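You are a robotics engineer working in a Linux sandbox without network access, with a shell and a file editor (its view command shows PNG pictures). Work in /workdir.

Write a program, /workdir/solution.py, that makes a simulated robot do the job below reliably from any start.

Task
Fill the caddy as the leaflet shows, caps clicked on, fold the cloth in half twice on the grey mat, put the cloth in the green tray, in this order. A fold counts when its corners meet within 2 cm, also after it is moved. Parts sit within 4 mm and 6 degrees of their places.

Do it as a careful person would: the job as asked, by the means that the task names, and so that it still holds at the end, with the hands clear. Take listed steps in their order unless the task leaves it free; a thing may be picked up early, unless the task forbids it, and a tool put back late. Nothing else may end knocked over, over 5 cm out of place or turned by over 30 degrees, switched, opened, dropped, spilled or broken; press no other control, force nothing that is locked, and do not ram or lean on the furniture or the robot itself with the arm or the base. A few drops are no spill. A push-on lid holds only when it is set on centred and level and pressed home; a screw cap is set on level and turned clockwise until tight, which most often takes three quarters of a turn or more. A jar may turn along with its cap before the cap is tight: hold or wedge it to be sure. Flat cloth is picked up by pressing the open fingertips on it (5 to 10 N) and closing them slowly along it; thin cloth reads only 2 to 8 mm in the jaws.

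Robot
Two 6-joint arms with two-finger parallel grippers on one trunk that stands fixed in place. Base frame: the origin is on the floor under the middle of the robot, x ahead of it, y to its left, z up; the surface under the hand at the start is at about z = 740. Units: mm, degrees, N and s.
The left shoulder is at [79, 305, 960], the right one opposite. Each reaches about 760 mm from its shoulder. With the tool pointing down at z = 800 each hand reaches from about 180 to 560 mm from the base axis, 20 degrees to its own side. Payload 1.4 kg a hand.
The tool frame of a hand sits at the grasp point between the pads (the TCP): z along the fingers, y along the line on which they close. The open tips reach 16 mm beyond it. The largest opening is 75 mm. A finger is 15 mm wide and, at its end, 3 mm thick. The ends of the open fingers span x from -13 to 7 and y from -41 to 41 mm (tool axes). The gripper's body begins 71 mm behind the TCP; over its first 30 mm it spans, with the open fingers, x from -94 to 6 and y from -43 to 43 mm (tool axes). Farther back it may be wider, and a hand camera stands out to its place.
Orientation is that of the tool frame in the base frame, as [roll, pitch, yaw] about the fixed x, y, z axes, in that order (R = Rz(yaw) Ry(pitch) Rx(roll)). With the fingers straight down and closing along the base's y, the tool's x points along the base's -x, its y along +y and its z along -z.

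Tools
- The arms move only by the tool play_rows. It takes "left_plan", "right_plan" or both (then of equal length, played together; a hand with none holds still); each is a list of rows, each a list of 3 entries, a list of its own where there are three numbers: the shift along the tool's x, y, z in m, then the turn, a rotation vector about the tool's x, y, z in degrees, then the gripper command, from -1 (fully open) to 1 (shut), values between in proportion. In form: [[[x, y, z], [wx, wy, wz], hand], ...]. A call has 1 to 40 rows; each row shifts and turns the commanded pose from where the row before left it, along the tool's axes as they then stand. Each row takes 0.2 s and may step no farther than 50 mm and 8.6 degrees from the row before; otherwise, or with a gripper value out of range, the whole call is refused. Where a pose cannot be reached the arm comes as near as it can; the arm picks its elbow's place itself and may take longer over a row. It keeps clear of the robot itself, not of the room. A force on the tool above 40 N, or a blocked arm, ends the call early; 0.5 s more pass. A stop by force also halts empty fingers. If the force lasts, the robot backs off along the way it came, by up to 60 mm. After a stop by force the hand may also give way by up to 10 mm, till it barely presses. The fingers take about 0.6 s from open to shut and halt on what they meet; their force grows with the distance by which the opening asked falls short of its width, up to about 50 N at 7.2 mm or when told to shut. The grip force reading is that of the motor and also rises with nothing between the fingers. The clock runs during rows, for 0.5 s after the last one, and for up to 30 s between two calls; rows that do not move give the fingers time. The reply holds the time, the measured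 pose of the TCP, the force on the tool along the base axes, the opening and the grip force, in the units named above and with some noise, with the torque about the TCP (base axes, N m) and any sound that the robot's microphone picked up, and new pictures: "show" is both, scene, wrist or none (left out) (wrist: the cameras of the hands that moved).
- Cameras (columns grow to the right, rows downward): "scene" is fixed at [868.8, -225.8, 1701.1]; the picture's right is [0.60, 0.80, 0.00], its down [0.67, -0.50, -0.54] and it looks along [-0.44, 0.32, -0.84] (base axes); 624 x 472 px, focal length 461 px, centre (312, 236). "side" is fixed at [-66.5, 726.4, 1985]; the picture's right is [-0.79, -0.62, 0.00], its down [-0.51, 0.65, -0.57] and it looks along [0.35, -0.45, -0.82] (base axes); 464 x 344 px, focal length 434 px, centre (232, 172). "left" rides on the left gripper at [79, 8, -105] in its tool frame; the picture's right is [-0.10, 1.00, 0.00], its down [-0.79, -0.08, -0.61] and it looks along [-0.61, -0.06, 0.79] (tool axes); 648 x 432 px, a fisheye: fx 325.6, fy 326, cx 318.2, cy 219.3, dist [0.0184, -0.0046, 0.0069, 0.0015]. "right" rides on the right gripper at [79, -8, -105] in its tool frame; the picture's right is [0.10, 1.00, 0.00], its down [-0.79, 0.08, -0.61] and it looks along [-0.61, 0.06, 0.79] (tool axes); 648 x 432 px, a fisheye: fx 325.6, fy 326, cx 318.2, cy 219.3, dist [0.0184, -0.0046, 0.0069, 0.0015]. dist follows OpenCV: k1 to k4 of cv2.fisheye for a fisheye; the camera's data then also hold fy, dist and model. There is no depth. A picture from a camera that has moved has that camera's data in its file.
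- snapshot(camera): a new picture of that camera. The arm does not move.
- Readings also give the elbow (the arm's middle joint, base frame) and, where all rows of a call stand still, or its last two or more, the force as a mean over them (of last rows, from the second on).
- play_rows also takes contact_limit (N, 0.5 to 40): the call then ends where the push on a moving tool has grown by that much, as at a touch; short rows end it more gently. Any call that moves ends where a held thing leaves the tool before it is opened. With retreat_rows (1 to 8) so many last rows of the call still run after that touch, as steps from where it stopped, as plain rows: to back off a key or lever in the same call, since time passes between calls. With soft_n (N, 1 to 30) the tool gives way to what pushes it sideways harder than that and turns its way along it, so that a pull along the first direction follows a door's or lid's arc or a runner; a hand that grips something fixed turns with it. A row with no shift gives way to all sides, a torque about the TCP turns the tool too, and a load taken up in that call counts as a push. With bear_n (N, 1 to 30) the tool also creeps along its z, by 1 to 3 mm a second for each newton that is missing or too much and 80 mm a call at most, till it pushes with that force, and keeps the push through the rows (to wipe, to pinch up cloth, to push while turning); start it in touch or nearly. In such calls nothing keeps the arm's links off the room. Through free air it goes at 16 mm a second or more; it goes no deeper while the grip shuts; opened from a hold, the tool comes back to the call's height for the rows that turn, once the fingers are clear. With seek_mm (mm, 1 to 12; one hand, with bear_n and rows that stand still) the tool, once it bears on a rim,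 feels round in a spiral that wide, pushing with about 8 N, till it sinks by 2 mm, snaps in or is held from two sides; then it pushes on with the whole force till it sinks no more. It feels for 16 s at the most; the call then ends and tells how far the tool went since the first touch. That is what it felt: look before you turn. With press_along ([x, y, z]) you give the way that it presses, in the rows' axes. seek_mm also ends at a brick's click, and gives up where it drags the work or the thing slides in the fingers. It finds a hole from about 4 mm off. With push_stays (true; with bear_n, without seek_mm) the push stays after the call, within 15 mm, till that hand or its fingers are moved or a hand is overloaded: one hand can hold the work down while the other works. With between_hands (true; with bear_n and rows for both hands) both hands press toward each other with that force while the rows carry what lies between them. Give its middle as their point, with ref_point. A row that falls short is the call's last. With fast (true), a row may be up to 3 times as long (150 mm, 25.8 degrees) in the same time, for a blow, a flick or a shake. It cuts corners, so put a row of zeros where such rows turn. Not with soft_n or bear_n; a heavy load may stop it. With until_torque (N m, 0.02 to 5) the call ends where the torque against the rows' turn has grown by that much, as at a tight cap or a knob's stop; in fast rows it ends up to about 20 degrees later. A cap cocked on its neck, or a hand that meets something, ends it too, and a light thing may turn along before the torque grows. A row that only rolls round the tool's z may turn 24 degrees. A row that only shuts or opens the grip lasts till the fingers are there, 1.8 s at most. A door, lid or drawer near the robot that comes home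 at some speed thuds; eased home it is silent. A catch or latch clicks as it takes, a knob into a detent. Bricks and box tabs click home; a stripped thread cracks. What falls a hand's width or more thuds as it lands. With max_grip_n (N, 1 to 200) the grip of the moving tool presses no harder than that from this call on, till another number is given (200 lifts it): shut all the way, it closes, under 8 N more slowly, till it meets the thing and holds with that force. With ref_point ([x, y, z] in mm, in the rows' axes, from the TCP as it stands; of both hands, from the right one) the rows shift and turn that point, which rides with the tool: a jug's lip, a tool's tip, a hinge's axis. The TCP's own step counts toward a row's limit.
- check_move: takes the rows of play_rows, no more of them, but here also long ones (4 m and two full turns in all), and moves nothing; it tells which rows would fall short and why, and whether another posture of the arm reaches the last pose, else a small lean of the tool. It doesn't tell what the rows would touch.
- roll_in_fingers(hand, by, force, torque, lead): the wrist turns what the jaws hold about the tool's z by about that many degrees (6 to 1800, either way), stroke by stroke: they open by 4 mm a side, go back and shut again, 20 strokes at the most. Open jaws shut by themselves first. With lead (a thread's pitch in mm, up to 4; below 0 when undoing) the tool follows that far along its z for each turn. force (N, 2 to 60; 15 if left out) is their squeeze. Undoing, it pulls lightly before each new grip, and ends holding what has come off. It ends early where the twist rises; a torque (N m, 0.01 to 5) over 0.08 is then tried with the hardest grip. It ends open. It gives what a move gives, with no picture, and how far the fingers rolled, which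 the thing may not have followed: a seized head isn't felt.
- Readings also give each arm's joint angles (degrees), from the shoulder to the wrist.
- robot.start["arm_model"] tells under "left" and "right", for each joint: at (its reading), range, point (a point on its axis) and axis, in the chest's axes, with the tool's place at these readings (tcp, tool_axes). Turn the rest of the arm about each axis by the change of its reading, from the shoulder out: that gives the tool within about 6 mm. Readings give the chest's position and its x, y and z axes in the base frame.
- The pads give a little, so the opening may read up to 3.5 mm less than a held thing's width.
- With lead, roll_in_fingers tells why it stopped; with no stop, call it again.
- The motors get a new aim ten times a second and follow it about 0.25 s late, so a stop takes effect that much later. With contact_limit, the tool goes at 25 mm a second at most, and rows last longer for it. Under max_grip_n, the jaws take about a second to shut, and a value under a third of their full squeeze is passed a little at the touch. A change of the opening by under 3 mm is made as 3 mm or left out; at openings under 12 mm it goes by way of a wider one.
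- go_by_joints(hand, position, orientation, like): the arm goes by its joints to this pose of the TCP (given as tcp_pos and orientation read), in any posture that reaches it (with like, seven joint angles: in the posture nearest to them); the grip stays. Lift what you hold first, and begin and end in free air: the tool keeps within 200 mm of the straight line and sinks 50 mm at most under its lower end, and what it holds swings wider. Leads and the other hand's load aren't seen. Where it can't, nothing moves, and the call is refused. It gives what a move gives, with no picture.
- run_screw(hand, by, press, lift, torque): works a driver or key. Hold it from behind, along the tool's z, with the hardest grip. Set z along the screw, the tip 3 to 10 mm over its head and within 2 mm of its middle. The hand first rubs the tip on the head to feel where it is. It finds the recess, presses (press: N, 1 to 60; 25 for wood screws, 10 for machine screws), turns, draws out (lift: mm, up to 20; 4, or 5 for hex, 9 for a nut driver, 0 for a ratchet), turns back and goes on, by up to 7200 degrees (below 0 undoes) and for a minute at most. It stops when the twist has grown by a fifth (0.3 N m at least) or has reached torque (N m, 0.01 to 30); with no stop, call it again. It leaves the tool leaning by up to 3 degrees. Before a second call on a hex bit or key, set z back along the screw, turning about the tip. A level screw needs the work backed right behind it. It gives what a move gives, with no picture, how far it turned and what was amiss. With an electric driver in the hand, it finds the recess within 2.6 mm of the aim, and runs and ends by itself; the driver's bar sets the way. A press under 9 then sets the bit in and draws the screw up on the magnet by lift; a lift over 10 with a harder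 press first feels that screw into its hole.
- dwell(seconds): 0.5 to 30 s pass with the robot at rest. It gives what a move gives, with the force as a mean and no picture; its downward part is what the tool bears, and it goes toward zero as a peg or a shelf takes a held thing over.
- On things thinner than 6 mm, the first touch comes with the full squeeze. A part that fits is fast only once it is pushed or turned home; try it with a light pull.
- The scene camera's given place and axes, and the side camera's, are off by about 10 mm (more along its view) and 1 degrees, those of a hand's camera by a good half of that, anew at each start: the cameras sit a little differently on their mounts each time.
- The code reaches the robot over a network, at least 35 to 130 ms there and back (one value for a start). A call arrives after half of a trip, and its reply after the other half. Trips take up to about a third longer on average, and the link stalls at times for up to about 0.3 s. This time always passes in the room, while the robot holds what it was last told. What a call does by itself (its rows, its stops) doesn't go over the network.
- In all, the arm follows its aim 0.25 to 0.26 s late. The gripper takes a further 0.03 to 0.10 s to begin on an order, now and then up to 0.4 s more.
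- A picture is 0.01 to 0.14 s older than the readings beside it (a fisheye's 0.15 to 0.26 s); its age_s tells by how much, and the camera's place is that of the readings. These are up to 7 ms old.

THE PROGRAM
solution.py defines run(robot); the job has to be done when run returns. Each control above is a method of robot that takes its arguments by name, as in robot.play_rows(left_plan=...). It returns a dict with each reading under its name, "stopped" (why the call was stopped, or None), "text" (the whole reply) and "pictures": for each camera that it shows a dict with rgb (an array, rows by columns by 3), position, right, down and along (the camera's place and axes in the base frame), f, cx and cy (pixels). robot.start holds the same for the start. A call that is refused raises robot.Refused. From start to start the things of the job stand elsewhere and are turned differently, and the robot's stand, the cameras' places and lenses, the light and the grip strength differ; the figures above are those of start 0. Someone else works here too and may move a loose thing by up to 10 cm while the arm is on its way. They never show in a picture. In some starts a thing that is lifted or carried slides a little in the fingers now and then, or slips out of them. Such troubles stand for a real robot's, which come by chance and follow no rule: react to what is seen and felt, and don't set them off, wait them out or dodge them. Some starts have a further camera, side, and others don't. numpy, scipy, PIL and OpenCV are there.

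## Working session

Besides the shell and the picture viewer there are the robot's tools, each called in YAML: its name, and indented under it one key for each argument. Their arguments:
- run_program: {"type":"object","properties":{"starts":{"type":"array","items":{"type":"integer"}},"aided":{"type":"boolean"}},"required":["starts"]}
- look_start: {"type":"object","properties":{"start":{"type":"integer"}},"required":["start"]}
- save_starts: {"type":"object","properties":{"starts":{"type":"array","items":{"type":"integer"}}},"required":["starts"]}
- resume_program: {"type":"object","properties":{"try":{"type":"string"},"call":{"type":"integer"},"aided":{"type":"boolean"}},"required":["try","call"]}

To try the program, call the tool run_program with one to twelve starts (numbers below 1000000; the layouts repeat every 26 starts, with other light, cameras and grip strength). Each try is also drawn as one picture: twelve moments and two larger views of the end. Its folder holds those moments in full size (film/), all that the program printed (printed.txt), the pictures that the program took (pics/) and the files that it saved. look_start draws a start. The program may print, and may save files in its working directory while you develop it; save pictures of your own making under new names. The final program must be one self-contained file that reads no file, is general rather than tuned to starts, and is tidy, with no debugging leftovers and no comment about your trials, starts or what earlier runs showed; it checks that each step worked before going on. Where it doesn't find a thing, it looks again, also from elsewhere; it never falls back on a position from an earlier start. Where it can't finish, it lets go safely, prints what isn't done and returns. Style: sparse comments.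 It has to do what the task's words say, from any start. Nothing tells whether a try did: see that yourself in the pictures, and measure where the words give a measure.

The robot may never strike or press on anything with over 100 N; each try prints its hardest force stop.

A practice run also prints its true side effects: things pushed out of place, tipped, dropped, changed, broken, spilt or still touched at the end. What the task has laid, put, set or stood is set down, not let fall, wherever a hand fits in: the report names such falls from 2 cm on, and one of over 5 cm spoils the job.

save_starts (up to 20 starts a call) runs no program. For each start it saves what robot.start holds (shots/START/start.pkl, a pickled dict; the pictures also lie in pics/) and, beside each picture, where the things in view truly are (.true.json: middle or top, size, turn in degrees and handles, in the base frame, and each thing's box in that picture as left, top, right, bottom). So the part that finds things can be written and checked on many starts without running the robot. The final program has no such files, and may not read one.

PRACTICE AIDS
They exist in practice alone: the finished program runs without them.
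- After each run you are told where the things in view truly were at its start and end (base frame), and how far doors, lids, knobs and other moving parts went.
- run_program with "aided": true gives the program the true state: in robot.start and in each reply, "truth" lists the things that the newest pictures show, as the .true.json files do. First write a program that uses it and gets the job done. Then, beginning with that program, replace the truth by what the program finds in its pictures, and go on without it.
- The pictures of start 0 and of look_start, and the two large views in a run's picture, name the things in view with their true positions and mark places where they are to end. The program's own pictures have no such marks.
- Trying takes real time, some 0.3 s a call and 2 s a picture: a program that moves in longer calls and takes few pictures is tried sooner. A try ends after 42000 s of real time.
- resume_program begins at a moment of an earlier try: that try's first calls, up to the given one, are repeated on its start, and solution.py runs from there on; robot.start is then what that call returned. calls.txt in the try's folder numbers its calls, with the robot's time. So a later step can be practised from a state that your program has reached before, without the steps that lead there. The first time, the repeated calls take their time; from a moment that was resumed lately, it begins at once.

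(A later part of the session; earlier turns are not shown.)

```bash
cd /workdir && python3 t162.py 191; python3 t178.py 191; grep -E "moved" runs/191_*/out.txt | cut -c1-150
```

```text
V 191.1023 L9  l1 t18 F1  -6, -7|-10,  4 r  1, -2,  1 dc1   2,  5 up  -6,  2, 6| -6, -1, 5|-25,  1, 8 F2   0,  3, 4| -2, -1, 2| -3,  3, 8  9/ 4 E  8/ 4
V 191.1009 L21 l1 t25 F1  -6, -9| -8, -2 r  0,  0,  0 dc1   4,  0 up  -8, -1, 3| -2, -5, 1|-25, -4, 8 F2  -1, -1, 2|  0, -6, 1| -2, -1, 8  9/ 6 E  7/ 4
V 191.1004 L16 r1 t6  F1  -9, -5|-14,  1 r -5,  6,  6 dc1   5,  2 up  -8, -4, 3| -8, -4, 2|-18,  1, 5 F2   1, -1, 3| -7, -6, 2| -4,  5, 5 12/11 E 11/ 8
V 191.1003 L15 l1 t24 F1  -5,-12| -8,  0 r  3, -4, -2 dc1   2,  2 up -23,  5, 4| -6, -3,10|-33,  1, 9 F2 -11,  4, 4| -1, -3, 8| -7,  6, 8 13/12 E 14/12
V 191.1013 L25 l1 t27 F1  -4, -9| -9, -2 r  1, -3, -1 dc1   3, -1 up  -9,  4, 3| -2, -6, 1|-29, -1, 9 F2   2,  6, 1| -1, -6, 1| -1,  4, 8 13/13 E  9/ 5
V 191.1005 L17 l2 t23 F1  -6, -7| -4,  3 r  4, -5,  4 dc1   7, 10 up  -9, -4, 4| -4, 11, 9|-26,  1, 6 F2  -5, -4, 5| -4, 11, 8| -6,  2, 6 14/14 E 11/ 8
V 191.1006 L18 l1 t31 F1  -5,-10|-10,  1 r  4, -6, 12 dc1   2,  7 up -14, -6, 6| -9, -1, 7|-26, -5,18 F2  -6, -2, 6| -4,  0, 5|-15,  1,18 23/15 E 18/11
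V 191.1020 L6  l1 t15 F1  -6,-11|-14,  1 r  3, -3,  1 dc1  -1,  0 up -15,  4, 4| -8,-10, 8|-24, -4, 7 F2  -2,  5, 5| -6,-10, 6| -4,  4, 9 15/15 E 12/ 9
V 191.1015 L1  r1 t6  F1   1, -8| -8,  1 r  8, -8, 17 dc1   3,  9 up  -1,-11, 0|-11,  4, 2|-17, -4,17 F2   6,-13, 0| -6,  2, 2| -4, -6,16 21/20 E 104/103
V 191.1067 L1  r1 t6  F1  -6, -2| -5,  6 r  6, -7,  6 dc1   1,  5 up  -5,-21, 4|-11,  5, 2|-25, -6, 9 F2   7,-18, 0| -6,  7, 2| -3,  3, 6 29/29 E 22/21
V 191.1041 L1  r1 t6  F1  -2, -8|-10, -1 r  6, -7, 17 dc1   8, 12 up   8,-19, 0| -9,  6, 2|-17,  0,18 F2  11,-13, 0| -9,  9, 2| -9, 15,18 39/35 E 20/18
V 191.1000 L12 l1 t15 F1  -1, -4| -4,  8 r  7, -6, 12 dc1   5, 21 up  10,-23, 0|-20, 21,11|-14,-10, 7 F2  13,-24, 0|-19, 22, 8| -7,  3, 9 57/56 E 43/42
L1  191.1015 site -30  -8   4 UU....  40, -8,-4 |  -8,-10,-4 | pick r11 slid  7.1 r8,-8,17 skew -28
L1  191.1041 site -30  -8   3 UU....  40, -8,-3 | -11,-11,-5 | pick r10 slid  1.1 r6,-7,17 skew -24
L1  191.1067 site -30  -8   3 UU....  40, -8,-3 |   4,  7,-3 | pick r18 slid  2.6 r6,-7,6 skew -27
L6  191.1020 site  15   7   2 ......  35,-18,-3 |  -8,  1,-5 | pick l10 slid -0.9 r3,-3,1 skew -11
L9  191.1023 site   0   7  -2 .U....  43,-16, 2 | -12, -1,-1 | pick l9  slid -0.5 r1,-2,1 skew -4
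L12 191.1000 site -15   7   2 .U....  16, 12,-2 |   6,  7, 2 | pick l10 slid -2.0 r7,-6,12 skew -7
L15 191.1003 site -15   7   0 ......  42,-13,-1 |  -7,  4,-1 | pick l10 slid -0.4 r3,-4,-2 skew -6
L16 191.1004 site  15  22  -3 ......  56,  3, 5 |  -4,  7, 6 | pick r7  slid -1.3 r-5,6,6 skew -5
L17 191.1005 site -15   7  -3 ......  37,-20, 0 |  -7,  0,-1 | pick l9  slid -0.9 r-25,-23,55 skew -13
L18 191.1006 site -30  22   0 .U....  42,-12, 0 |  -8, -2,-2 | pick l13 slid  1.4 r4,-6,12 skew -9
L21 191.1009 site -15   7   0 ......  52,  5, 2 |   1,  5, 2 | pick l10 slid -0.2 r0,0,0 skew -8
L25 191.1013 site -15  -8   0 ......  37,-22,-1 |  -7, -4,-3 | pick l9  slid -1.7 r1,-3,-1 skew -4
runs/191_start1000/out.txt:    refit caddy 0.85 moved [ 0.5 -0.9  0.8] err [ 0.5 -0.   0.6] tilt 0
runs/191_start1000/out.txt:    refit bottle 0.98 moved [ 0.8 -0.3 -0.2] err [ 0.  -0.2  1. ] tilt 0
runs/191_start1000/out.txt:    refit bottle 0.95 moved [ 0.2 -0.6 -0.3] err [ 0.3 -0.8  0.7] tilt 0
runs/191_start1000/out.txt:    refit caddy 0.73 moved [-0.5  0.8 -0.3] err [0.  0.7 0.3] tilt 0
runs/191_start1000/out.txt:    refit caddy 0.73 moved [-0.5  0.2  0.5] err [-0.5  1.   0.9] tilt 0
runs/191_start1000/out.txt:    refit caddy 0.73 moved [ 0.2 -0.2  0.2] err [-0.4  0.8  1.1] tilt 0
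runs/191_start1000/out.txt:    refit caddy 0.90 moved [-0.2 -1.5 -0.7] err [-0.6 -0.7  0.4] tilt 0
runs/191_start1000/out.txt:    seated? [-1.1 -0.8  1.5] tilt 1.1 bottle 0.94 moved [-1.2 -0.9  1.5] err [-0.4 -1.1 -0.2] tilt 0
runs/191_start1000/out.txt:   moved [1. 1.] truly [-2.  1. -2. 31.]
runs/191_start1000/out.txt:    refit tray 0.86 moved [ 0.8 -4.3  0.5] err [ 2.8 -3.9 -0.2] tilt None
runs/191_start1000/out.txt:    refit tray 0.96 moved [0.9 7.6 1.5] err [-0.3  2.   1.3] tilt None
runs/191_start1000/out.txt:    refit tray 0.64 moved [-7.1 -4.9  1.7] err [-3.3  4.4  3. ] tilt None
runs/191_start1000/out.txt:    refit tray 0.74 moved [-1.4 -1.9 -0.8] err [-4.6  2.5  2.2] tilt None
runs/191_start1003/out.txt:   moved [-1. -2.] truly [-1.  0. -7.  2.]
runs/191_start1003/out.txt:    refit tray 0.91 moved [-2.6  0.6  2.8] err [-0.6  0.3  0.6] tilt None
runs/191_start1003/out.txt:    refit tray 0.95 moved [0.4 1.3 1. ] err [-0.6 -0.8  1.6] tilt None
runs/191_start1003/out.txt:    refit tray 0.89 moved [-0.7 -2.6  0.2] err [-0.5 -2.3  1.8] tilt None
runs/191_start1003/out.txt:    refit tray 0.89 moved [0.1 0.8 0.1] err [-0.4 -1.5  1.9] tilt None
runs/191_start1004/out.txt:   moved [-1.  1.] truly [ -2.   1. -11.   5.]
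runs/191_start1004/out.txt:    refit tray 0.91 moved [-0.3  1.5  0.8] err [-0.4  1.2  1.9] tilt None
runs/191_start1004/out.txt:    refit tray 0.84 moved [1.3 1.9 0.1] err [-0.4  0.5  2. ] tilt None
runs/191_start1004/out.txt:    refit tray 0.98 moved [  2.4 -13.    0.4] err [-0.5 -0.   2.4] tilt None
runs/191_start1004/out.txt:    refit tray 0.98 moved [ 0.3 -0.  -0.2] err [-0.2 -0.   2.2] tilt None
runs/191_start1005/out.txt:   moved [3. 2.] truly [ 1.  1.  0. 16.]
runs/191_start1005/out.txt:    refit tray 0.80 moved [2.9 1.1 1.8] err [3.3 1.1 0. ] tilt None
runs/191_start1005/out.txt:    refit tray 0.85 moved [-1.5  1.4  0.5] err [1.8 2.5 0.5] tilt None
runs/191_start1006/out.txt:    refit caddy 0.84 moved [-0.8 -0.5  1.1] err [-0.8 -0.5  1. ] tilt 0
runs/191_start1006/out.txt:    refit bottle 1.00 moved [ 0.5 -0.8 -0.5] err [ 0.2 -0.6  0.7] tilt 0
runs/191_start1006/out.txt:    refit bottle 0.84 moved [ 1.3  0.3 -0.3] err [ 1.5 -0.2  0.5] tilt 0
runs/191_start1006/out.txt:    refit caddy 0.81 moved [-0.2  0.7 -0.6] err [-0.9  0.2  0.4] tilt 0
runs/191_start1006/out.txt:    refit caddy 0.77 moved [-0.4 -0.6 -0. ] err [-1.3 -0.5  0.3] tilt 0
runs/191_start1006/out.txt:    refit caddy 0.74 moved [-0.2 -0.5  0.4] err [-1.5 -1.   0.8] tilt 0
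runs/191_start1006/out.txt:    refit caddy 0.91 moved [ 0.7 -0.9  0.1] err [-0.8 -1.9  0.8] tilt 0
runs/191_start1006/out.txt:    seated? [ 3.2 -0.8  1. ] tilt 0.5 bottle 0.97 moved [ 3.2 -0.8  1. ] err [ 1.2 -1.2 -0.2] tilt 0
runs/191_start1006/out.txt:   moved [3. 3.] truly [ 3.  3. -5. 10.]
runs/191_start1006/out.txt:    refit tray 0.93 moved [-0.6 -0.5  0.6] err [ 2.2 -1.3 -0.8] tilt None
runs/191_start1006/out.txt:    refit tray 0.83 moved [-2.5 -0.3  1.7] err [-1.1 -1.1  0.9] tilt None
runs/191_start1006/out.txt:    refit tray 0.93 moved [-1.5 -1.4  0.1] err [-1.4 -1.   1. ] tilt None
runs/191_start1006/out.txt:    refit tray 1.00 moved [-1.3  0.1 -0. ] err [-2.7 -0.9  1. ] tilt None
runs/191_start1009/out.txt:   moved [-2.  2.] truly [-0.  3. -7.  2.]
runs/191_start1009/out.txt:    refit tray 0.85 moved [-0.1 -0.3 -0.2] err [-0.8 -0.8  2. ] tilt None
runs/191_start1009/out.txt:    refit tray 0.97 moved [-2.7  6.8  0.5] err [-1.8  2.9  2.5] tilt None
runs/191_start1009/out.txt:    refit tray 0.93 moved [-0.5 -4.6 -0.3] err [-1.  -0.8  2.2] tilt None
runs/191_start1009/out.txt:    refit tray 0.93 moved [-0.5 -3.2 -0.1] err [-0.7 -0.6  2.1] tilt None
runs/191_start1009/out.txt:    refit tray 0.96 moved [-0.5  1.2  0.1] err [-1.3  0.6  2.2] tilt None
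runs/191_start1013/out.txt:   moved [-2. -1.] truly [-2.  1. -9. -0.]
runs/191_start1013/out.txt:    refit tray 0.90 moved [ 0.  -0.5  0.5] err [ 0.2 -1.3  2. ] tilt None
runs/191_start1013/out.txt:    refit tray 0.89 moved [0.1 1.3 0.1] err [ 0.2 -0.9  2.1] tilt None
runs/191_start1013/out.txt:    refit tray 0.93 moved [ 0.2 -8.3  0.1] err [ 0.3 -0.9  2.2] tilt None
runs/191_start1013/out.txt:    refit tray 0.94 moved [-0.1 -0.8  0. ] err [ 0.2 -1.7  2.2] tilt None
runs/191_start1015/out.txt:    refit caddy 0.89 moved [-0.9  0.1  0.4] err [-0.7  0.8  0.3] tilt 0
runs/191_start1015/out.txt:    refit bottle 0.98 moved [-0.3 -0.4  0.6] err [-0.7 -0.2  1.7] tilt 0
runs/191_start1015/out.txt:    refit bottle 0.84 moved [ 2.3 -0.9 -0.7] err [ 1.6 -1.1  1. ] tilt 0
runs/191_start1015/out.txt:    refit caddy 0.88 moved [ 0.9 -0.8 -0.1] err [ 0.3 -0.   0.2] tilt 0
runs/191_start1015/out.txt:    refit caddy 0.80 moved [0.  1.5 0.1] err [0.3 1.5 0.3] tilt 0
runs/191_start1015/out.txt:    refit caddy 0.75 moved [ 0.1 -0.2  1. ] err [0.4 1.3 1.3] tilt 0
runs/191_start1015/out.txt:    refit caddy 0.77 moved [-0.2  0.2 -0.8] err [0.2 1.5 0.5] tilt 0
runs/191_start1015/out.txt:    refit caddy 0.86 moved [-0.8 -0.1 -0.8] err [-0.6  1.4 -0.2] tilt 0
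runs/191_start1015/out.txt:    seated? [-0.9  1.8  1.6] tilt 2.6 bottle 0.75 moved [-1.1  1.9  1.6] err [-1.6  1.7 -0.9] tilt 0
runs/191_start1015/out.txt:   moved [2. 8.] truly [ 3.  9. -3. 19.]
runs/191_start1015/out.txt:    refit tray 1.00 moved [-1.8  0.8  0.5] err [-1.6 -0.   1.5] tilt None
runs/191_start1015/out.txt:    refit tray 0.94 moved [-1.  -5.6  0. ] err [0.  0.6 1.5] tilt None
runs/191_start1015/out.txt:    refit tray 0.79 moved [-2.3 -6.3  0.2] err [-1.1 -0.6  1.7] tilt None
runs/191_start1015/out.txt:    refit tray 0.74 moved [ 2.5 -4.8  0. ] err [-0.7  2.   1.8] tilt None
runs/191_start1015/out.txt:    refit tray 0.77 moved [-0.6 -1.3  0.5] err [-1.3  0.7  2.3] tilt None
runs/191_start1020/out.txt:    refit caddy 0.80 moved [1.8 0.1 0.1] err [1.2 0.4 0.3] tilt 0
runs/191_start1020/out.txt:    refit bottle 0.92 moved [ 0.3  0.4 -0.3] err [-0.4  0.9  0.9] tilt 0
runs/191_start1020/out.txt:    refit bottle 0.98 moved [ 0.3 -0.3 -0.6] err [-0.1  0.6  0.3] tilt 0
runs/191_start1020/out.txt:    refit caddy 0.99 moved [-0.   4.3 -0.4] err [ 1.2  4.6 -0.1] tilt 0
runs/191_start1020/out.txt:    refit caddy 0.89 moved [-1.9 -1.8 -0.3] err [-0.7  2.9 -0.3] tilt 0
runs/191_start1020/out.txt:    refit caddy 0.89 moved [ 0.4 -0.4 -1.4] err [-0.3  2.5 -1.8] tilt 0
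runs/191_start1020/out.txt:    refit caddy 0.83 moved [0.6 0.4 1.7] err [ 0.2  2.9 -0.1] tilt 0
runs/191_start1020/out.txt:    refit caddy 0.88 moved [-0.3 -0.5 -1.3] err [-0.1  2.5 -1.4] tilt 0
runs/191_start1020/out.txt:    refit caddy 0.87 moved [-0.8 -0.5 -0.2] err [-0.9  2.  -1.6] tilt 0
runs/191_start1020/out.txt:    refit caddy 0.96 moved [ 0.1 -1.3  1.6] err [-0.8  0.7 -0. ] tilt 0
runs/191_start1020/out.txt:    seated? [1.4 1.2 1.7] tilt 0.5 bottle 0.92 moved [1.4 1.2 1.7] err [-0.3  1.4 -0.6] tilt 0
runs/191_start1020/out.txt:   moved [-1. -5.] truly [ -2.   0. -16.  -0.]
runs/191_start1020/out.txt:    refit tray 0.91 moved [ 2.5 -2.4  0.7] err [ 2.8 -2.9 -1.1] tilt None
runs/191_start1020/out.txt:    refit tray 0.87 moved [-1.5  5.8  1.4] err [1.3 3.9 0.3] tilt None
runs/191_start1023/out.txt:   moved [-0.  0.] truly [-1.  1. -8.  7.]
runs/191_start1023/out.txt:    refit tray 0.92 moved [-1.2  0.2  0.7] err [-0.2 -0.   1.5] tilt None
runs/191_start1023/out.txt:    refit tray 0.89 moved [-1.2  1.4 -0.7] err [-2.  -0.2  0.8] tilt None
runs/191_start1023/out.txt:    refit tray 0.91 moved [0.2 2.2 0.4] err [-0.5  0.1  1.2] tilt None
runs/191_start1023/out.txt:    refit tray 0.92 moved [-0.1  0.2  0.3] err [-0.6  0.3  1.5] tilt None
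runs/191_start1041/out.txt:    refit caddy 0.89 moved [-1.5 -0.2  0.5] err [-1.3  0.7  0.3] tilt 0
runs/191_start1041/out.txt:    refit bottle 0.98 moved [-1.4 -0.4  1. ] err [-1.7 -0.1  1.8] tilt 0
runs/191_start1041/out.txt:    refit bottle 0.82 moved [ 0.4 -0.5 -1.5] err [-1.3 -0.6  0.3] tilt 0
runs/191_start1041/out.txt:    refit caddy 0.83 moved [ 1.3 -0.1  0.4] err [0.1 0.6 0.7] tilt 0
runs/191_start1041/out.txt:    refit caddy 0.79 moved [0.2 0.4 0.3] err [0.2 1.  1. ] tilt 0
runs/191_start1041/out.txt:    refit caddy 0.79 moved [-0.2  0.1 -0.3] err [-0.   1.1  0.7] tilt 0
runs/191_start1041/out.txt:    refit caddy 0.79 moved [0.1 0.2 0.3] err [0.1 1.3 1. ] tilt 0
runs/191_start1041/out.txt:    refit caddy 0.78 moved [-0.2  0.3 -0.3] err [-0.1  1.6  0.7] tilt 0
runs/191_start1041/out.txt:   unmoved? 0.70 / 0.69 [ 0.3 -1.2  0. ]
runs/191_start1041/out.txt:    refit caddy 0.70 moved [ 0.1 -0.8  0.3] err [0.1 0.8 1. ] tilt 0
runs/191_start1041/out.txt:    seated? [ 1.3 -0.7  0.5] tilt 0.5 bottle 0.81 moved [ 1.3 -0.7  0.5] err [ 0.3 -1.  -0.8] tilt 0
runs/191_start1041/out.txt:   moved [1. 4.] truly [-0.  3. -1. 18.]
runs/191_start1041/out.txt:    refit tray 1.00 moved [-1.5  1.   0.6] err [-1.4  0.4  1.9] tilt None
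runs/191_start1041/out.txt:    refit tray 0.86 moved [ 0.5  2.1 -0.9] err [0.2 0.  1. ] tilt None
runs/191_start1041/out.txt:    refit tray 0.72 moved [-1.1  1.4  0.6] err [-1.1  0.9  1.7] tilt None
runs/191_start1041/out.txt:    refit tray 0.75 moved [-1.1 -1.   0.1] err [-2.1 -0.   1.8] tilt None
runs/191_start1067/out.txt:    refit caddy 0.89 moved [-1.1  0.1  0.1] err [-1.1  0.9 -0. ] tilt 0
runs/191_start1067/out.txt:    refit bottle 0.72 moved [-0.1  0.2  0. ] err [-0.4  0.6  0.6] tilt 0
runs/191_start1067/out.txt:    refit bottle 0.82 moved [-1.  -2.6 -0.9] err [-1.4 -2.  -0.3] tilt 0
runs/191_start1067/out.txt:    refit caddy 0.78 moved [ 1.5 -0.2  0.1] err [0.5 0.7 0.1] tilt 0
runs/191_start1067/out.txt:    refit caddy 0.80 moved [-0.2  0.5  0.3] err [0.2 1.2 0.4] tilt 0
runs/191_start1067/out.txt:    refit caddy 0.82 moved [-1.2  0.4 -1. ] err [-1.   1.5 -0.6] tilt 0
runs/191_start1067/out.txt:    seated? [ 0.5 -0.2  1.3] tilt 2.1 bottle 0.77 moved [ 0.3 -0.2  1.3] err [-1.7  1.7 -1.6] tilt 0
runs/191_start1067/out.txt:   moved [-0.  2.] truly [-0.  2. -4. 13.]
runs/191_start1067/out.txt:    refit tray 1.00 moved [0.1 1.7 0.6] err [-1.9  0.8  1.1] tilt None
runs/191_start1067/out.txt:    refit tray 0.88 moved [-0.4 -1.6  0.3] err [-0.1  0.2  1.4] tilt None
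runs/191_start1067/out.txt:    refit tray 1.00 moved [-1.7 -3.3  0.1] err [-1.9  1.2  1.5] tilt None
runs/191_start1067/out.txt:    refit tray 0.99 moved [-1.8 -6.   0.1] err [-1.7  1.4  1.6] tilt None
runs/191_start1067/out.txt:    refit tray 0.89 moved [-0.6 -0.9  0. ] err [-2.3  0.5  1.6] tilt None
```

```bash
cd /workdir && for s in 1015 1041 1000; do echo == $s; sed -n '/^FOLD_AGAIN/,$p' runs/191_start$s/out.txt | sed 's/  */ /g' | cut -c1-150 | grep -v -E "refit|locate" | head -24; done
```

```text
== 1015
FOLD_AGAIN 194 c3 -43,-164, 17| -5, -14, 0| -3, 6, 2| -7, -1, 16| SPREAD 21 xy 20 top 27 42.4 74.7 
checkpoint 194 fold-again
 tray tilt 20 [ 1. -10.] 11 -> -17 (-14)
stack 209 c3 -43,-164, 17| -5, -14, 0| -3, 6, 2| -7, -1, 16| SPREAD 21 xy 20 top 27 42.4 69.9 err 2.3,5.4 9.6,2.8
 pin [36. 14.] [20. 2.]
 pinch right tilt 26 z -1.3 -1.4 -> -1.5 inner slid -27.4 opening 3.0
gripped 217 c3 -44,-166, 16| 4, -4, 0| -3, 3, 2| 0, -1, 15| SPREAD 16 xy 10 top 27 42.4 3.0 
lifted 221 c3 -63,-145, 84| 4, -4, 2| -2, 3, 1| -3, 3, 15| SPREAD 16 xy 10 top 86 75.0 2.9 
 blue 0.00 21
 drape skew -28 tilt 42
down 224 c3 93,-417, 22| 89, -63, 5| -3, -4, 1| 84, -57, 19| SPREAD 110 xy 110 top 58 75.0 2.5 
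freed 226 c3 94,-415, 28| 87, -60, 1| -3, -4, 1| 85, -55, 25| SPREAD 106 xy 106 top 57 75.0 27.6 
aslant 232 c3 94,-415, 28| 87, -60, 1| -3, -4, 1| 85, -55, 25| SPREAD 106 xy 106 top 57 75.0 75.0 
 height 24 lag 31 -23 [ 1. 2. 2. 26.]
patted 241 c3 93,-409, 12| 82, -63, 0| -3, -4, 1| 83, -50, 9| SPREAD 103 xy 103 top 57 75.0 0.0 
aslant 247 c3 93,-409, 12| 82, -63, 0| -3, -4, 1| 83, -50, 9| SPREAD 103 xy 103 top 57 75.0 74.9 
 height 16 lag 16 -13 [ 1. 2. 1. 10.]
above 250 c3 93,-409, 12| 82, -63, 0| -3, -4, 1| 83, -50, 9| SPREAD 103 xy 103 top 57 75.0 74.9 
 c23 [108. 5.] outmost [100. 4.] top [95. 1.] [96. 12.]
above 263 c3 101,-415, 21| 81, -59, 0| -3, -4, 2| 92, -55, 18| SPREAD 109 xy 108 top 57 75.0 74.9 
 c23 [108. 5.] outmost [110. 11.] top [105. 12.] [106. 13.]
 tray tilt 12 [-22. -4.] -17 -> -5 (11)
 tray tilt 15 [-13. 1.] -5 -> 1 (11)
STOW 287 c3 279,-322, 29| 97, -35, 5| -2, -8, 2| 97, -24, 26| SPREAD 104 xy 103 top 65 75.0 75.0 
== 1041
FOLD_AGAIN 299 c3 -44,-154, 19| -2, -17, 0| 0, 13, 2| 4, 17, 18| SPREAD 39 xy 35 top 21 41.4 74.5 
checkpoint 299 fold-again
 tray tilt 20 [ 6. -0.] 9 -> -13 (-14)
stack 317 c3 -44,-154, 19| -2, -17, 0| 0, 13, 2| 4, 17, 18| SPREAD 39 xy 35 top 21 41.4 70.0 err 0.1,-3.1 23.1,1.5
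 pin [48. 20.] [25. 1.]
 pinch right tilt 35 z -1.0 -1.2 -> -1.5 inner slid -32.6 opening 3.4
gripped 325 c3 -50,-168, 10| 3, -3, 4| -12, 9, 1| -0, 3, 9| SPREAD 19 xy 19 top 26 41.4 3.4 
lifted 329 c3 -65,-152, 79| 3, -3, 4| -11, 8, -3| -1, 3, 8| SPREAD 20 xy 18 top 93 74.5 3.1 
 blue 0.15 21
 drape skew -24 tilt 39
down 332 c3 91,-410, 14| 4, -6, -4| 1, -9, 0| 237 239 top 39 74.5 3.1 
freed 334 c3 98,-411, 14| -9, -12,-10| 1, -9, 0| 241 242 top 37 74.5 28.0 
aslant 340 c3 98,-411, 14| -9, -12,-10| 1, -9, 0| 241 242 top 37 74.5 75.0 
 height 18 lag 12 -11 [-1. -1. 2. 12.]
above 343 c3 98,-411, 14| -9, -12,-10| 1, -9, 0| 241 242 top 37 74.5 75.0 
 c30 [-6. -7.] outmost [ 4. -5.] top [-5. -9.] [ 1. -15.]
 JUMP 349 tray [ 485. -570. 744.] [ 633. -587. 744.]
 JUMP 349 green tray [ 485. -570. 755.] [ 633. -587. 755.]
 tray tilt 9 [-20. 0.] -13 -> -1 (9)
STOW 357 c3 247,-361, 21| -5, -15,-13| 26, -27, -2| 230 262 top 44 74.5 74.2 
checkpoint 357 stow
== 1000
FOLD_AGAIN 165 c3 -2,-132, 10| -8, -26, 0| 2, 29, 8| -3, 7, 9| SPREAD 57 xy 56 top 41 42.0 74.9 
checkpoint 165 fold-again
 tray tilt 13 [-1. 9.] -15 -> -12 (-13)
stack 183 c3 -2,-132, 10| -8, -26, 0| 2, 29, 8| -3, 7, 9| SPREAD 57 xy 56 top 41 74.9 69.6 err 2.1,-1.1 1.3,2.6
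 pin [61. 18.] [36. 8.]
 pinch right tilt 27 z 0.3 -0.4 -> -0.5 inner slid -50.3 opening 2.2
gripped 191 c3 -6,-134, 4| 13, -13, 0| 17, 29, 5| 9, 10, 3| SPREAD 43 xy 42 top 39 74.9 2.2 
 drape skew -7 tilt 39
down 193 c3 187,-337, 3| 8, -41, 0| 19, -15, 0| 270 255 top 53 74.9 2.2 
freed 195 c3 186,-340, 5| 8, -41, 3| 19, -15, 0| 272 257 top 52 74.9 28.1 
aslant 201 c3 186,-340, 5| 8, -41, 3| 19, -15, 0| 272 257 top 52 74.9 74.6 
 height 10 lag 31 -31 [-1. -1. 6. 3.]
above 204 c3 186,-340, 5| 8, -41, 3| 19, -15, 0| 272 257 top 52 74.9 74.6 
 c30 [ 27. -22.] outmost [ 35. -24.] top [ 6. -21.] [ 34. -24.]
above 220 c3 195,-351, 7| -7, -43, -2| 26, -21, 0| 269 271 top 46 74.9 74.9 
 c30 [ 14. -21.] outmost [ 29. -33.] top [ 0. -26.] [ 25. -36.]
 JUMP 226 tray [ 575. -221. 744.] [ 678. -235. 744.]
 JUMP 226 green tray [ 575. -221. 755.] [ 678. -235. 755.]
 tray tilt 13 [-23. -4.] -12 -> -14 (-15)
STUCK the cloth does not lie in the tray
```

```bash
cd /workdir && python3 t162.py 184 185 186 189 190 | grep -E " L(1|12|18) " ; cat t162.py | head -40
```

```text
V 189.142  L12 l1 t16 F1  -8, -6| -7,  0 r -1,  0, -1 dc1   2, -1 up -19,  1, 4| -4, -4, 1|-27,  4,10 F2  -5, -1, 3|  3, -6, 1| -3,  3, 9 13/10 E 14/ 9
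V 185.1015 L1  r2 t9  F1 -10, -6|-11,  5 r  4, -5, 18 dc1   8,  9 up  -4, -1, 5| -8,  8, 5|-18, -1,17 F2  12, 13, 1| -6,  8, 2| -3,  8,22 26/18 E 249/248
V 189.148  L18 l1 t31 F1  -4, -8| -8,  2 r  0, -2, 11 dc1   5,  3 up  -7, -1, 6| -3,  1, 5|-23,  3,17 F2  -1,  0, 4| -1,  1, 3|-11, 16,17 26/19 E 16/14
V3 184.1015 L1  r1 t9  F1  -8, -6|-11,  3 r  7, -7,  8 dc1   6,  5 up   4,-21, 3| -8,  2, 8|-15, -8, 8 F2  10,-13, 1| -2,  4, 4| -2,  4, 7 21/20 E 16/14
VA 186.1015 L1  r1 t9  F1  -4, -8| -9,  1 r  6, -7, 19 dc1   4,  2 up  -2,  1, 3| -6, -1, 2|-16,  3,16 F2   3,  1, 3| -6, -1, 2| -2,  6,15 16/ 9 E 15/11
VA 186.1000 L12 l1 t15 F1  -4, -9|-12, -2 r  1, -2,  1 dc1   1,  0 up -16, -2, 3| -6,-10, 7|-25, -5, 9 F2  -7,  1, 4| -4,-10, 5| -8,  2, 8 13/13 E 10/ 6
VH 190.1015 L1  r1 t13 F1  -6, -6| -6,  3 r 16,-12, 15 dc1   0, -1 up  11,-12, 6| -6, -3, 2| -6,-13,17 F2  13,  4,13| -4, -4, 4| -5,  5,17 20/18 E 30/26
VH 190.1006 L18 l1 t30 F1  -6, -9|-12,  1 r  4, -6, 15 dc1   4,  7 up  -1,-16, 2| -6, -1, 4|-23, -6,19 F2   3,-18, 0| -5, -2, 3|-13,-18,18 29/22 E 11/10
import sys,glob,re,numpy as np
def uv(p): return '%3d,%3d,%2d'%(round((p[0]-p[1])*.707),round((p[0]+p[1])*.707),p[2])
rows=[]
for r in sys.argv[1:]:
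  for d in sorted(glob.glob(f'runs/{r}_start*')):
    s=int(d.split('start')[1].split('_')[0]); L=[re.sub(r' +',' ',l).strip() for l in open(d+'/out.txt',errors='ignore')]
    n=re.search(r"'n': '?(\w+)",' '.join(L[:3])); n=n[1] if n else ''
    P=lambda l:[np.array(p.split(','),float) for p in l.split('|')[1:4] if p.count(',')==2]
    i=[k for k,l in enumerate(L) if l.startswith('FOLD_ONCE')]
    if not i: continue
    f1=P(L[i[0]]); L=L[i[0]:]
    g=lambda t:[l for l in L if l.startswith(t)]
    if not g('FOLD_AGAIN') or 'SPREAD' not in g('FOLD_AGAIN')[0]: print('FAILED',d); continue
    laid=g('laid')[0]; ab=g('above')[0]; f2=g('FOLD_AGAIN')[0]; end=[l for l in L if 'SPREAD' in l][-1]
    S=lambda l:'%2s/%2s'%re.search(r'SPREAD (\d+) xy (\d+)',l).groups()
    ra=g('raised'); pin=g('pinch')[len(ra)-1].split()
    a=P(ab); dc1=P(laid)[1]-f1[1]
    rows.append(((n,int(S(f2)[3:])),'V'+n+' %s.%-4d L%-2d %s%d t%-2s F1 %3d,%3d|%3d,%3d r%3d,%3d,%3d dc1 %3d,%3d up %s F2 %s %s E %s'%(r,s,s%26,pin[1][0],len(ra),laid.split()[0][4:],*f1[0][:2],*f1[1][:2],*P(ra[-1])[0],*dc1[:2],'|'.join(map(uv,a)),'|'.join(map(uv,P(f2))),S(f2),S(end))))
for r in sorted(rows): print(r[1])
```

```bash
cd /workdir && ls runs/191_start1000/v_* | xargs -n1 basename | tr '\n' ' '; ./cv.sh 3 '191_start1000/v_*target*' '191_start1000/v_*raised*' '191_start1000/v_*_up*' '191_start1041/v_*target*' '191_start1041/v_*raised*' '191_start1041/v_*_up*'; cat cv.sh
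```

```text
v_050_end-left.jpg v_058_end-right.jpg v_070_far-left.jpg v_071_far-right.jpg v_073_far-left.jpg v_074_far-right.jpg v_076_far-left.jpg v_077_far-right.jpg v_099_above.jpg v_103_above.jpg v_108_end-left.jpg v_116_raised.jpg v_118_target.jpg v_129_up-left.jpg v_134_above.jpg v_146_above.jpg v_162_above.jpg v_183_stack.jpg v_201_aslant.jpg v_204_above.jpg v_220_above.jpg #!/bin/bash
# cv.sh cols globs... : montage of scene crops (round the cloth) and wrist pictures
python3 - "$@" <<'PY'
import glob,cv2,sys,numpy as np
from mont import mont
F=[f for g in sys.argv[2:] for f in sorted(glob.glob('runs/'+g),key=lambda f:(f.split('/')[1],f.split('/')[-1][2:]))];ims=[]
for f in F:
    im=cv2.imread(f)
    if '/s_' in f:
        b,g,r=np.moveaxis(im.astype(float),-1,0);n,_,st,c=cv2.connectedComponentsWithStats(np.uint8((b>1.5*r)&(b>1.1*g)&(b>40)));k=1+st[1:,4].argmax() if n>1 else 0;w=int(max(st[k,2],st[k,3],90)*.7)
        x,y=int(st[k,0]+st[k,2]/2),int(st[k,1]+st[k,3]/2);im=cv2.resize(cv2.copyMakeBorder(im,w,w,w,w,0)[y:y+2*w,x:x+2*w],(300,300),interpolation=cv2.INTER_CUBIC)
    else: im=cv2.resize(im[0:400,124:524],(300,300))
    ims.append(np.uint8(255*(im/255.)**.8))
mont(ims,int(sys.argv[1]),'tmp/a.png',1,[f[5:8]+'.'+f.split('/')[1].split('start')[1]+f.split('/')[-1][1:-4] for f in F])
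PY
```

View /workdir/tmp/a.png

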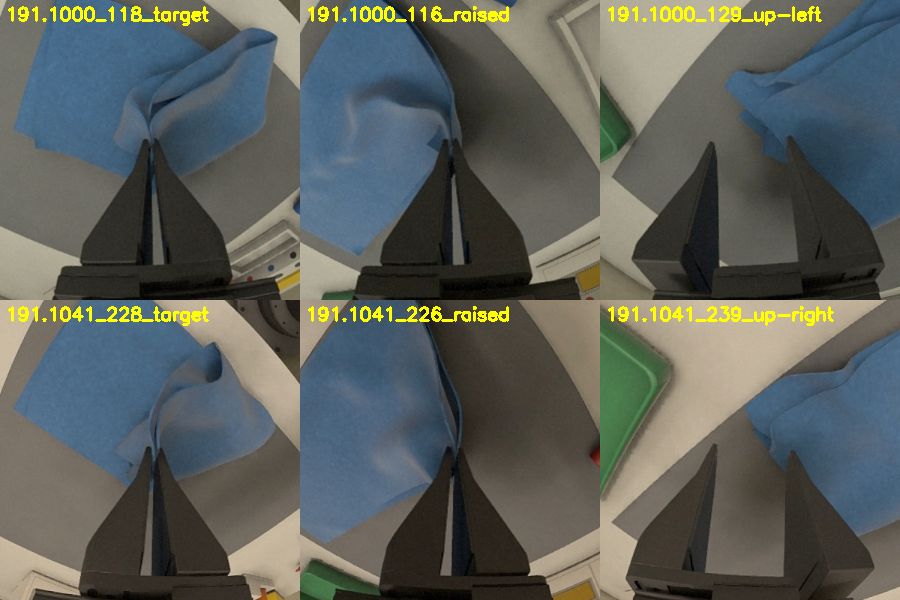

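```bash
cd /workdir && for s in 191_start1000 191_start1041 191_start1015 191_start1006 191_start1004 191_start1009; do echo == $s; sed -n '/^opened/,/^raised/p' runs/$s/out.txt | sed 's/  */ /g' | cut -c1-130 | grep -v -E "^above|checkpoint"; done
```

```text
== 191_start1000
opened 95 c3 -24, 167, 1| -1, -4, 2| -4, 8, 11| 295 307 top 20 42.5 41.5 
 c21 [2. 0.] outmost [0. 0.] top [-7. 2.] [-8. 3.]
 c30 [ 3. -3.] outmost [2. 0.] top [-2. -1.] [-4. -2.]
FOLD_ONCE 105 c3 -24, 167, 1| -1, -4, 2| -4, 8, 11| 295 307 top 20 74.9 74.4 
end left 108 c3 -24, 167, 1| -1, -4, 2| -4, 8, 11| 295 307 top 20 41.0 74.4 err 2.2,0.4
 pin [31. 1.] [36. 3.]
 pinch left tilt 10 z -1.1 2.0 -> 1.4 inner slid -2.0 opening 2.2
scooped 114 c3 -42, 144, 9| 8, -6, 12| -1, 19, 11| 260 286 top 21 2.2 74.4 
raised 116 c3 -58, 127, 67| 7, -6, 12| -1, 22, 11| 253 280 top 79 2.2 74.4 
== 191_start1041
opened 203 c3 -36, 136, 1| -2, -8, 2| -10, -1, 2| 300 307 top 14 41.4 41.7 
 c21 [ 2. -2.] outmost [2. 0.] top [-8. -6.] [-7. -7.]
 c30 [ 2. -2.] outmost [ 1. -1.] top [-6. -3.] [-7. -5.]
FOLD_ONCE 212 c3 -36, 136, 1| -2, -8, 2| -10, -1, 2| 300 307 top 14 41.4 74.5 
end right 215 c3 -36, 136, 1| -2, -8, 2| -10, -1, 2| 300 307 top 14 41.4 41.7 err 0.1,-0.2
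 pin [27. -6.] [35. -2.]
 pinch right tilt 10 z -1.1 2.1 -> 1.1 inner slid 1.1 opening 3.1
scooped 224 c3 -60, 114, 2| 5, -4, 18| -1, 13, 2| 269 285 top 20 41.4 3.1 
raised 226 c3 -76, 101, 61| 6, -7, 17| -1, 13, 2| 264 280 top 78 41.4 3.1 
== 191_start1015
opened 124 c3 -41, 136, 1| 1, -8, 3| -8, 1, 2| 297 307 top 13 42.4 42.4 
 c21 [ 2. -1.] outmost [1. 0.] top [-7. -3.] [-7. -4.]
 c30 [ 3. -1.] outmost [ 1. -1.] top [-6. -4.] [-6. -6.]
FOLD_ONCE 133 c3 -41, 136, 1| 1, -8, 3| -8, 1, 2| 297 307 top 13 42.4 75.0 
end right 136 c3 -41, 136, 1| 1, -8, 3| -8, 1, 2| 297 307 top 13 42.4 41.0 err 0.1,1.1
 pin [29. -6.] [35. -1.]
 pinch right tilt 11 z -0.6 2.7 -> 1.1 inner slid 7.1 opening 3.2
scooped 145 c3 -69, 108, 2| 7, -4, 20| -7, 2, 2| 272 281 top 22 42.4 3.2 
raised 147 c3 -84, 95, 60| 8, -8, 17| -5, 7, 2| 263 276 top 77 42.4 3.2 
== 191_start1006
opened 86 c3 -35, 174, 1| -5, -10, 10| -10, 1, 9| 296 307 top 13 42.0 42.2 
 c21 [ 0. -1.] outmost [ 1. -3.] top [-8. -8.] [-7. -7.]
 c30 [ 3. -3.] outmost [ 0. -1.] top [-10. -4.] [-10. -4.]
FOLD_ONCE 96 c3 -35, 174, 1| -5, -10, 10| -10, 1, 9| 296 307 top 13 75.0 75.0 
end left 99 c3 -35, 174, 1| -5, -10, 10| -10, 1, 9| 296 307 top 13 40.9 75.0 err 0.9,0.5
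 pin [24. -2.] [34. 2.]
 pinch left tilt 13 z -0.9 2.0 -> 0.2 inner slid 1.4 opening 3.4
scooped 104 c3 -58, 153, 4| 4, -4, 14| -9, 3, 9| 279 286 top 18 3.1 75.0 
raised 106 c3 -73, 140, 62| 4, -6, 12| -9, 3, 9| 272 281 top 75 3.1 75.0 
== 191_start1004
opened 51 c3 1, 183, 1| -9, -5, 2| -14, 1, 2| 302 307 top 16 42.0 42.2 
 c21 [2. 1.] outmost [1. 1.] top [-11. -8.] [-10. -9.]
 c30 [ 1. -0.] outmost [0. 1.] top [-9. 3.] [-10. 3.]
FOLD_ONCE 60 c3 1, 183, 1| -9, -5, 2| -14, 1, 2| 302 307 top 16 42.0 75.0 
end right 63 c3 1, 183, 1| -9, -5, 2| -14, 1, 2| 302 307 top 16 42.0 40.9 err -3.0,1.8
 pin [26. -0.] [37. -1.]
 pinch right tilt 7 z -1.3 1.8 -> 1.1 inner slid -1.3 opening 2.9
scooped 69 c3 -23, 164, 14| -4, 6, 5| -10, 5, 2| 293 291 top 19 42.0 2.9 
raised 71 c3 -41, 152, 71| -5, 6, 6| -10, 5, 2| 293 291 top 77 42.0 2.6 
== 191_start1009
opened 55 c3 -23, 167, 1| -6, -9, 2| -8, -2, 1| 299 306 top 11 42.3 41.7 
 c21 [ 2. -2.] outmost [ 2. -2.] top [-5. -5.] [-5. -7.]
 c30 [ 1. -1.] outmost [ 0. -1.] top [-11. -3.] [-11. -2.]
FOLD_ONCE 65 c3 -23, 167, 1| -6, -9, 2| -8, -2, 1| 299 306 top 11 75.0 74.7 
end left 68 c3 -23, 167, 1| -6, -9, 2| -8, -2, 1| 299 306 top 11 41.1 74.7 err 1.0,0.2
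 pin [25. 1.] [36. 3.]
 pinch left tilt 10 z -1.0 1.9 -> 1.3 inner slid -0.2 opening 2.7
scooped 74 c3 -43, 143, 9| 0, -1, 1| -7, -1, 1| 284 285 top 16 2.7 74.7 
raised 76 c3 -58, 128, 66| 0, 0, 0| -7, -1, 1| 279 280 top 66 2.7 74.7 
```

```bash
cd /workdir && cat t172.py; cat src/c_arm.py | sed -n 1,153p | grep -n -E "STICTION|def |lead" | head -40; sed -n 1,152p src/g_motion.py
```

```text
import pickle,sys,numpy as np
d,a,b=sys.argv[1],int(sys.argv[2]),int(sys.argv[3]); names=sys.argv[4:]
f=open(f'runs/{d}/log.pkl','rb')
while True:
    try: n,name,kw,r=pickle.load(f)
    except EOFError: break
    if a<=n<=b and 'left_tcp_pos' in r:
        side='right' if 'right_plan' in kw and 'left_plan' not in kw else 'left'
        T={t['name']:t for t in r.get('truth') or []}
        print(n,len(kw.get(side+'_plan',[])),side[0],np.round(r[side+'_tcp_pos']),np.round(r[side+'_orientation']),'F',np.round(r[side+'_ft_force']),'w',r[side+'_grip_width'],r[side+'_grasp_force'],*[(T[k].get('centre'),T[k].get('tilt')) for k in names if k in T and kw.get('show')],[l for l in r['text'].splitlines() if l.startswith('heard')])
3:STICTION = np.array([.24, .25, .2, .15, .15, .15])
30:def joint_axes(frames):
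34:def drift(offsets):
40:def deviation(side, q, offsets):
56:    def __init__(self, side, reply):
62:        self.lead = np.zeros(6)
68:    def read(self, reply):
72:        self.q[0] -= BACKLASH * self.lead[0]
76:    def tool(self, q=None):
80:    def joints(self, tool):
88:    def slack(self, q):
94:    def balls(self, q, opening, load=None):
104:    def load(self):
107:    def solids(self):
115:    def levers(self, point, q=None):
120:    def line(self, goal, step=25., start=None):
125:    def sweep(self, vias, step=30.):
137:    def orders(self, path):
142:            self.lead = np.where(moved, np.sign(q - last), self.lead)
144:            orders.append(last + STICTION * self.lead)
147:    def steps(self, orders):
152:    def rows(self, orders, grips):
PARK = {'left': np.array([10., -28., 98., 85., 0., 0.]), 'right': np.array([-25., -28., 98., 85., 0., 0.])}
EFFORT = np.array([1.5, 1.5, 1., .7, .7, .4])
ROBOT = [box(-100, 170, -430, 430, 785, 860), rod(860, 1800, 50)] + [rod(-100, 40, 62).at(Pose(p)) for p in SHOULDER.values()]


def jaw(width):
    return float(np.clip(1 - 2 * width / OPEN, -1, 1))


def resample(values, times):
    return np.stack([np.interp(times, np.arange(len(values)), column) for column in np.transpose(values)], -1)


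class Motion:
    """Moves the arms among the obstacles."""

    def __init__(self, robot):
        self.robot = robot
        self.left, self.right = self.arms = [Arm(side, robot.start) for side in ('left', 'right')]
        self.fixtures, self.things = [], []
        self.chance = np.random.default_rng(1)
        self.snaps = 0

    def other(self, arm):
        return self.right if arm is self.left else self.left

    def scenery(self, skip=()):
        return [solid for thing in self.things if thing not in skip and all(thing is not arm.held for arm in self.arms)
                for solid in thing.solids()]

    def obstacles(self, arm, skip=()):
        return self.fixtures + [solid.at(arm.base) for solid in ROBOT] + self.scenery(skip)

    def play(self, orders, grips=None, **options):
        """Sends each arm its motor orders, cut into rows that the robot accepts."""
        if not all(np.isfinite(o).all() for o in orders.values()):
            raise Stuck('a pose is out of reach')
        orders = {arm: np.clip(o, Q_LOW + .3, Q_HIGH - .3) for arm, o in orders.items()}
        sizes = [np.maximum(norm(shift) / 42, norm(swing) / 7.5) for shift, swing in (arm.steps(o) for arm, o in orders.items())]
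        times = np.concatenate([k + np.arange(1, n + 1) / n for k, n in enumerate(np.max(sizes, 0).astype(int) + 1)])
        rows = {arm: resample(np.c_[np.r_[[arm.order], o], np.r_[arm.grip, [arm.grip] * len(o) if grips is None else grips]], times)
                for arm, o in orders.items()}
        for part in np.array_split(np.arange(len(times)), (len(times) + 39) // 40):
            plans = {arm.side + '_plan': arm.rows(r[part, :6], r[part, 6]) for arm, r in rows.items()}
            try:
                reply = self.robot.play_rows(**plans, **options)
            except self.robot.Refused as refusal:
                raise Stuck(str(refusal))
            self.snaps += any(line.startswith('heard') and ('snap' in line or 'click' in line) for line in reply['text'].splitlines())
            for arm, r in rows.items():
                arm.order, arm.grip = r[part[-1], :6], r[part[-1], 6]
                arm.read(reply)
            if reply['stopped'] or 'fell short' in reply['text'] or 'out of reach' in reply['text']:
                for arm in rows:
                    arm.order = arm.q.copy()
                if not reply['stopped']:
                    raise Short('a pose was out of reach')
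                raise (Slipped if 'held thing' in reply['text'] else Halted)(reply['stopped'])
        return reply

    def follow(self, paths, free=True):
        """Takes the arms along paths of joint angles; in free air, what they miss corrects the next orders."""
        self.play({arm: arm.orders(path) for arm, path in paths.items()})
        for arm, path in paths.items():
            if free and arm.force[2] < 6:
                arm.order = arm.order + .4 * np.clip(arm.q - path[-1], -1.5, 1.5)

    def glide(self, arm, goal, step=20., free=True):
        path = arm.line(goal, step)
        if arm.slack(path).min() < -1:
            raise Stuck('a straight move is out of reach')
        self.follow({arm: path}, free)

    def nudge(self, arm, shift, point=(0., 0., 0.), rows=1, free=True):
        """Shifts a point of the tool a little, by the three strong joints, which move more finely than the wrist."""
        change = np.linalg.solve(arm.levers(point)[:, :3], shift)
        moved = np.r_[np.abs(change) > .025, [False] * 3]
        path = arm.q + np.outer(np.arange(1, rows + 1) / rows, np.r_[change, 0, 0, 0] * moved)
        self.play({arm: np.where(moved, arm.orders(path), arm.order)})
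        if free and arm.force[2] < 6:
            arm.order = arm.order + .5 * moved * np.clip(arm.q - path[-1], -1, 1)

    def settle(self, arm, target, point=(0., 0., 0.), within=.7, tries=4):
        for _ in range(tries):
            miss = target - (arm.tool() * Pose(point)).p
            if norm(miss * [1, 1, .5]) < within:
                break
            self.nudge(arm, miss, point, int(norm(miss) / 10) + 1)

    def grip(self, arm, width, rows=4, **options):
        for _ in range(3):
            with suppress(Halted):
                return self.play({arm: [arm.order] * rows}, [jaw(width)] * rows, **options)
        raise Stuck('the fingers do not move')

    def bearing_on(self, arm, force, point):
        """Motor orders with which a point of the tool pushes with a force on what it touches."""
        give = np.degrees(force @ arm.levers(point)) / STIFFNESS
        arm.lead = np.sign(give)
        return arm.q + give + STICTION * np.tanh(give / .3)

    def look(self, arm):
        reply = self.play({arm: [arm.order]}, show='wrist')
        return View(arm, reply['pictures'][arm.side]['rgb'])

    def route(self, arm, goal, margin=25.):
        """Joint angles to pass on a free way to the goal."""
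        solids, load = self.obstacles(arm) + self.other(arm).solids(), arm.load()
        ends = np.array([arm.q, goal])
        tools = arm.tool(ends)
        near = gap(solids, arm.balls(ends, arm.opening, load), margin)
        if near[1] < -8:
            raise Stuck('something is in the way of the arm')

        def clear(q):
            way = norm(arm.tool(q).p[:, None] - tools.p)
            need = np.minimum((near + .2 * way).min(1), margin) - 2
            return (gap(solids, arm.balls(q, arm.opening, load), margin) >= need) & (arm.slack(q) >= min(0, arm.slack(ends).min()))

        nodes = [ends - [0, lift, 0, 0, 0, 0] for lift in (5, 10, 17, 25, 35)]
        nodes += [arm.joints(tools.shifted(way * d)) for d in (30, 70, 130) for way in (UP, -tools.R[..., 2], UP - tools.R[..., 2])]
        nodes += [np.c_[ends[:, 0], [PARK[arm.side][1:]] * 2]]
        nodes += [ends - [0, 12, 0, 0, 0, 0] + self.chance.normal(0, 12, (2, 6)) / EFFORT for _ in range(20)]
        nodes = np.concatenate(nodes)
        nodes = nodes[arm.slack(nodes) > 0]
        nodes = np.r_[ends, nodes[clear(nodes)]]
        cost, passed = norm((nodes[:, None] - nodes) * EFFORT) + 4, set()
        while True:
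            length, before = sparse.csgraph.dijkstra(cost, False, 1, True)
            if np.isinf(length[0]):
                raise Stuck('there is no free way for the arm')
            way = [0]
            while way[-1] != 1:
                way.append(before[way[-1]])
            for a, b in zip(way, way[1:]):
                if (a, b) not in passed and not clear(np.linspace(nodes[a], nodes[b], int(cost[a, b] / 1.5) + 2)).all():
                    cost[a, b] = cost[b, a] = 0
                    break
                passed.add((a, b))
            else:
                return nodes[way[1:]]

    def travel(self, arm, goal):
        for _ in range(3):
            with suppress(Short):
                if np.abs(goal - arm.q).max() > 1:
                    self.follow({arm: arm.sweep(self.route(arm, goal))})
                return
        raise Stuck('a pose is out of reach')

    def park(self, arm):
        self.travel(arm, PARK[arm.side])
```

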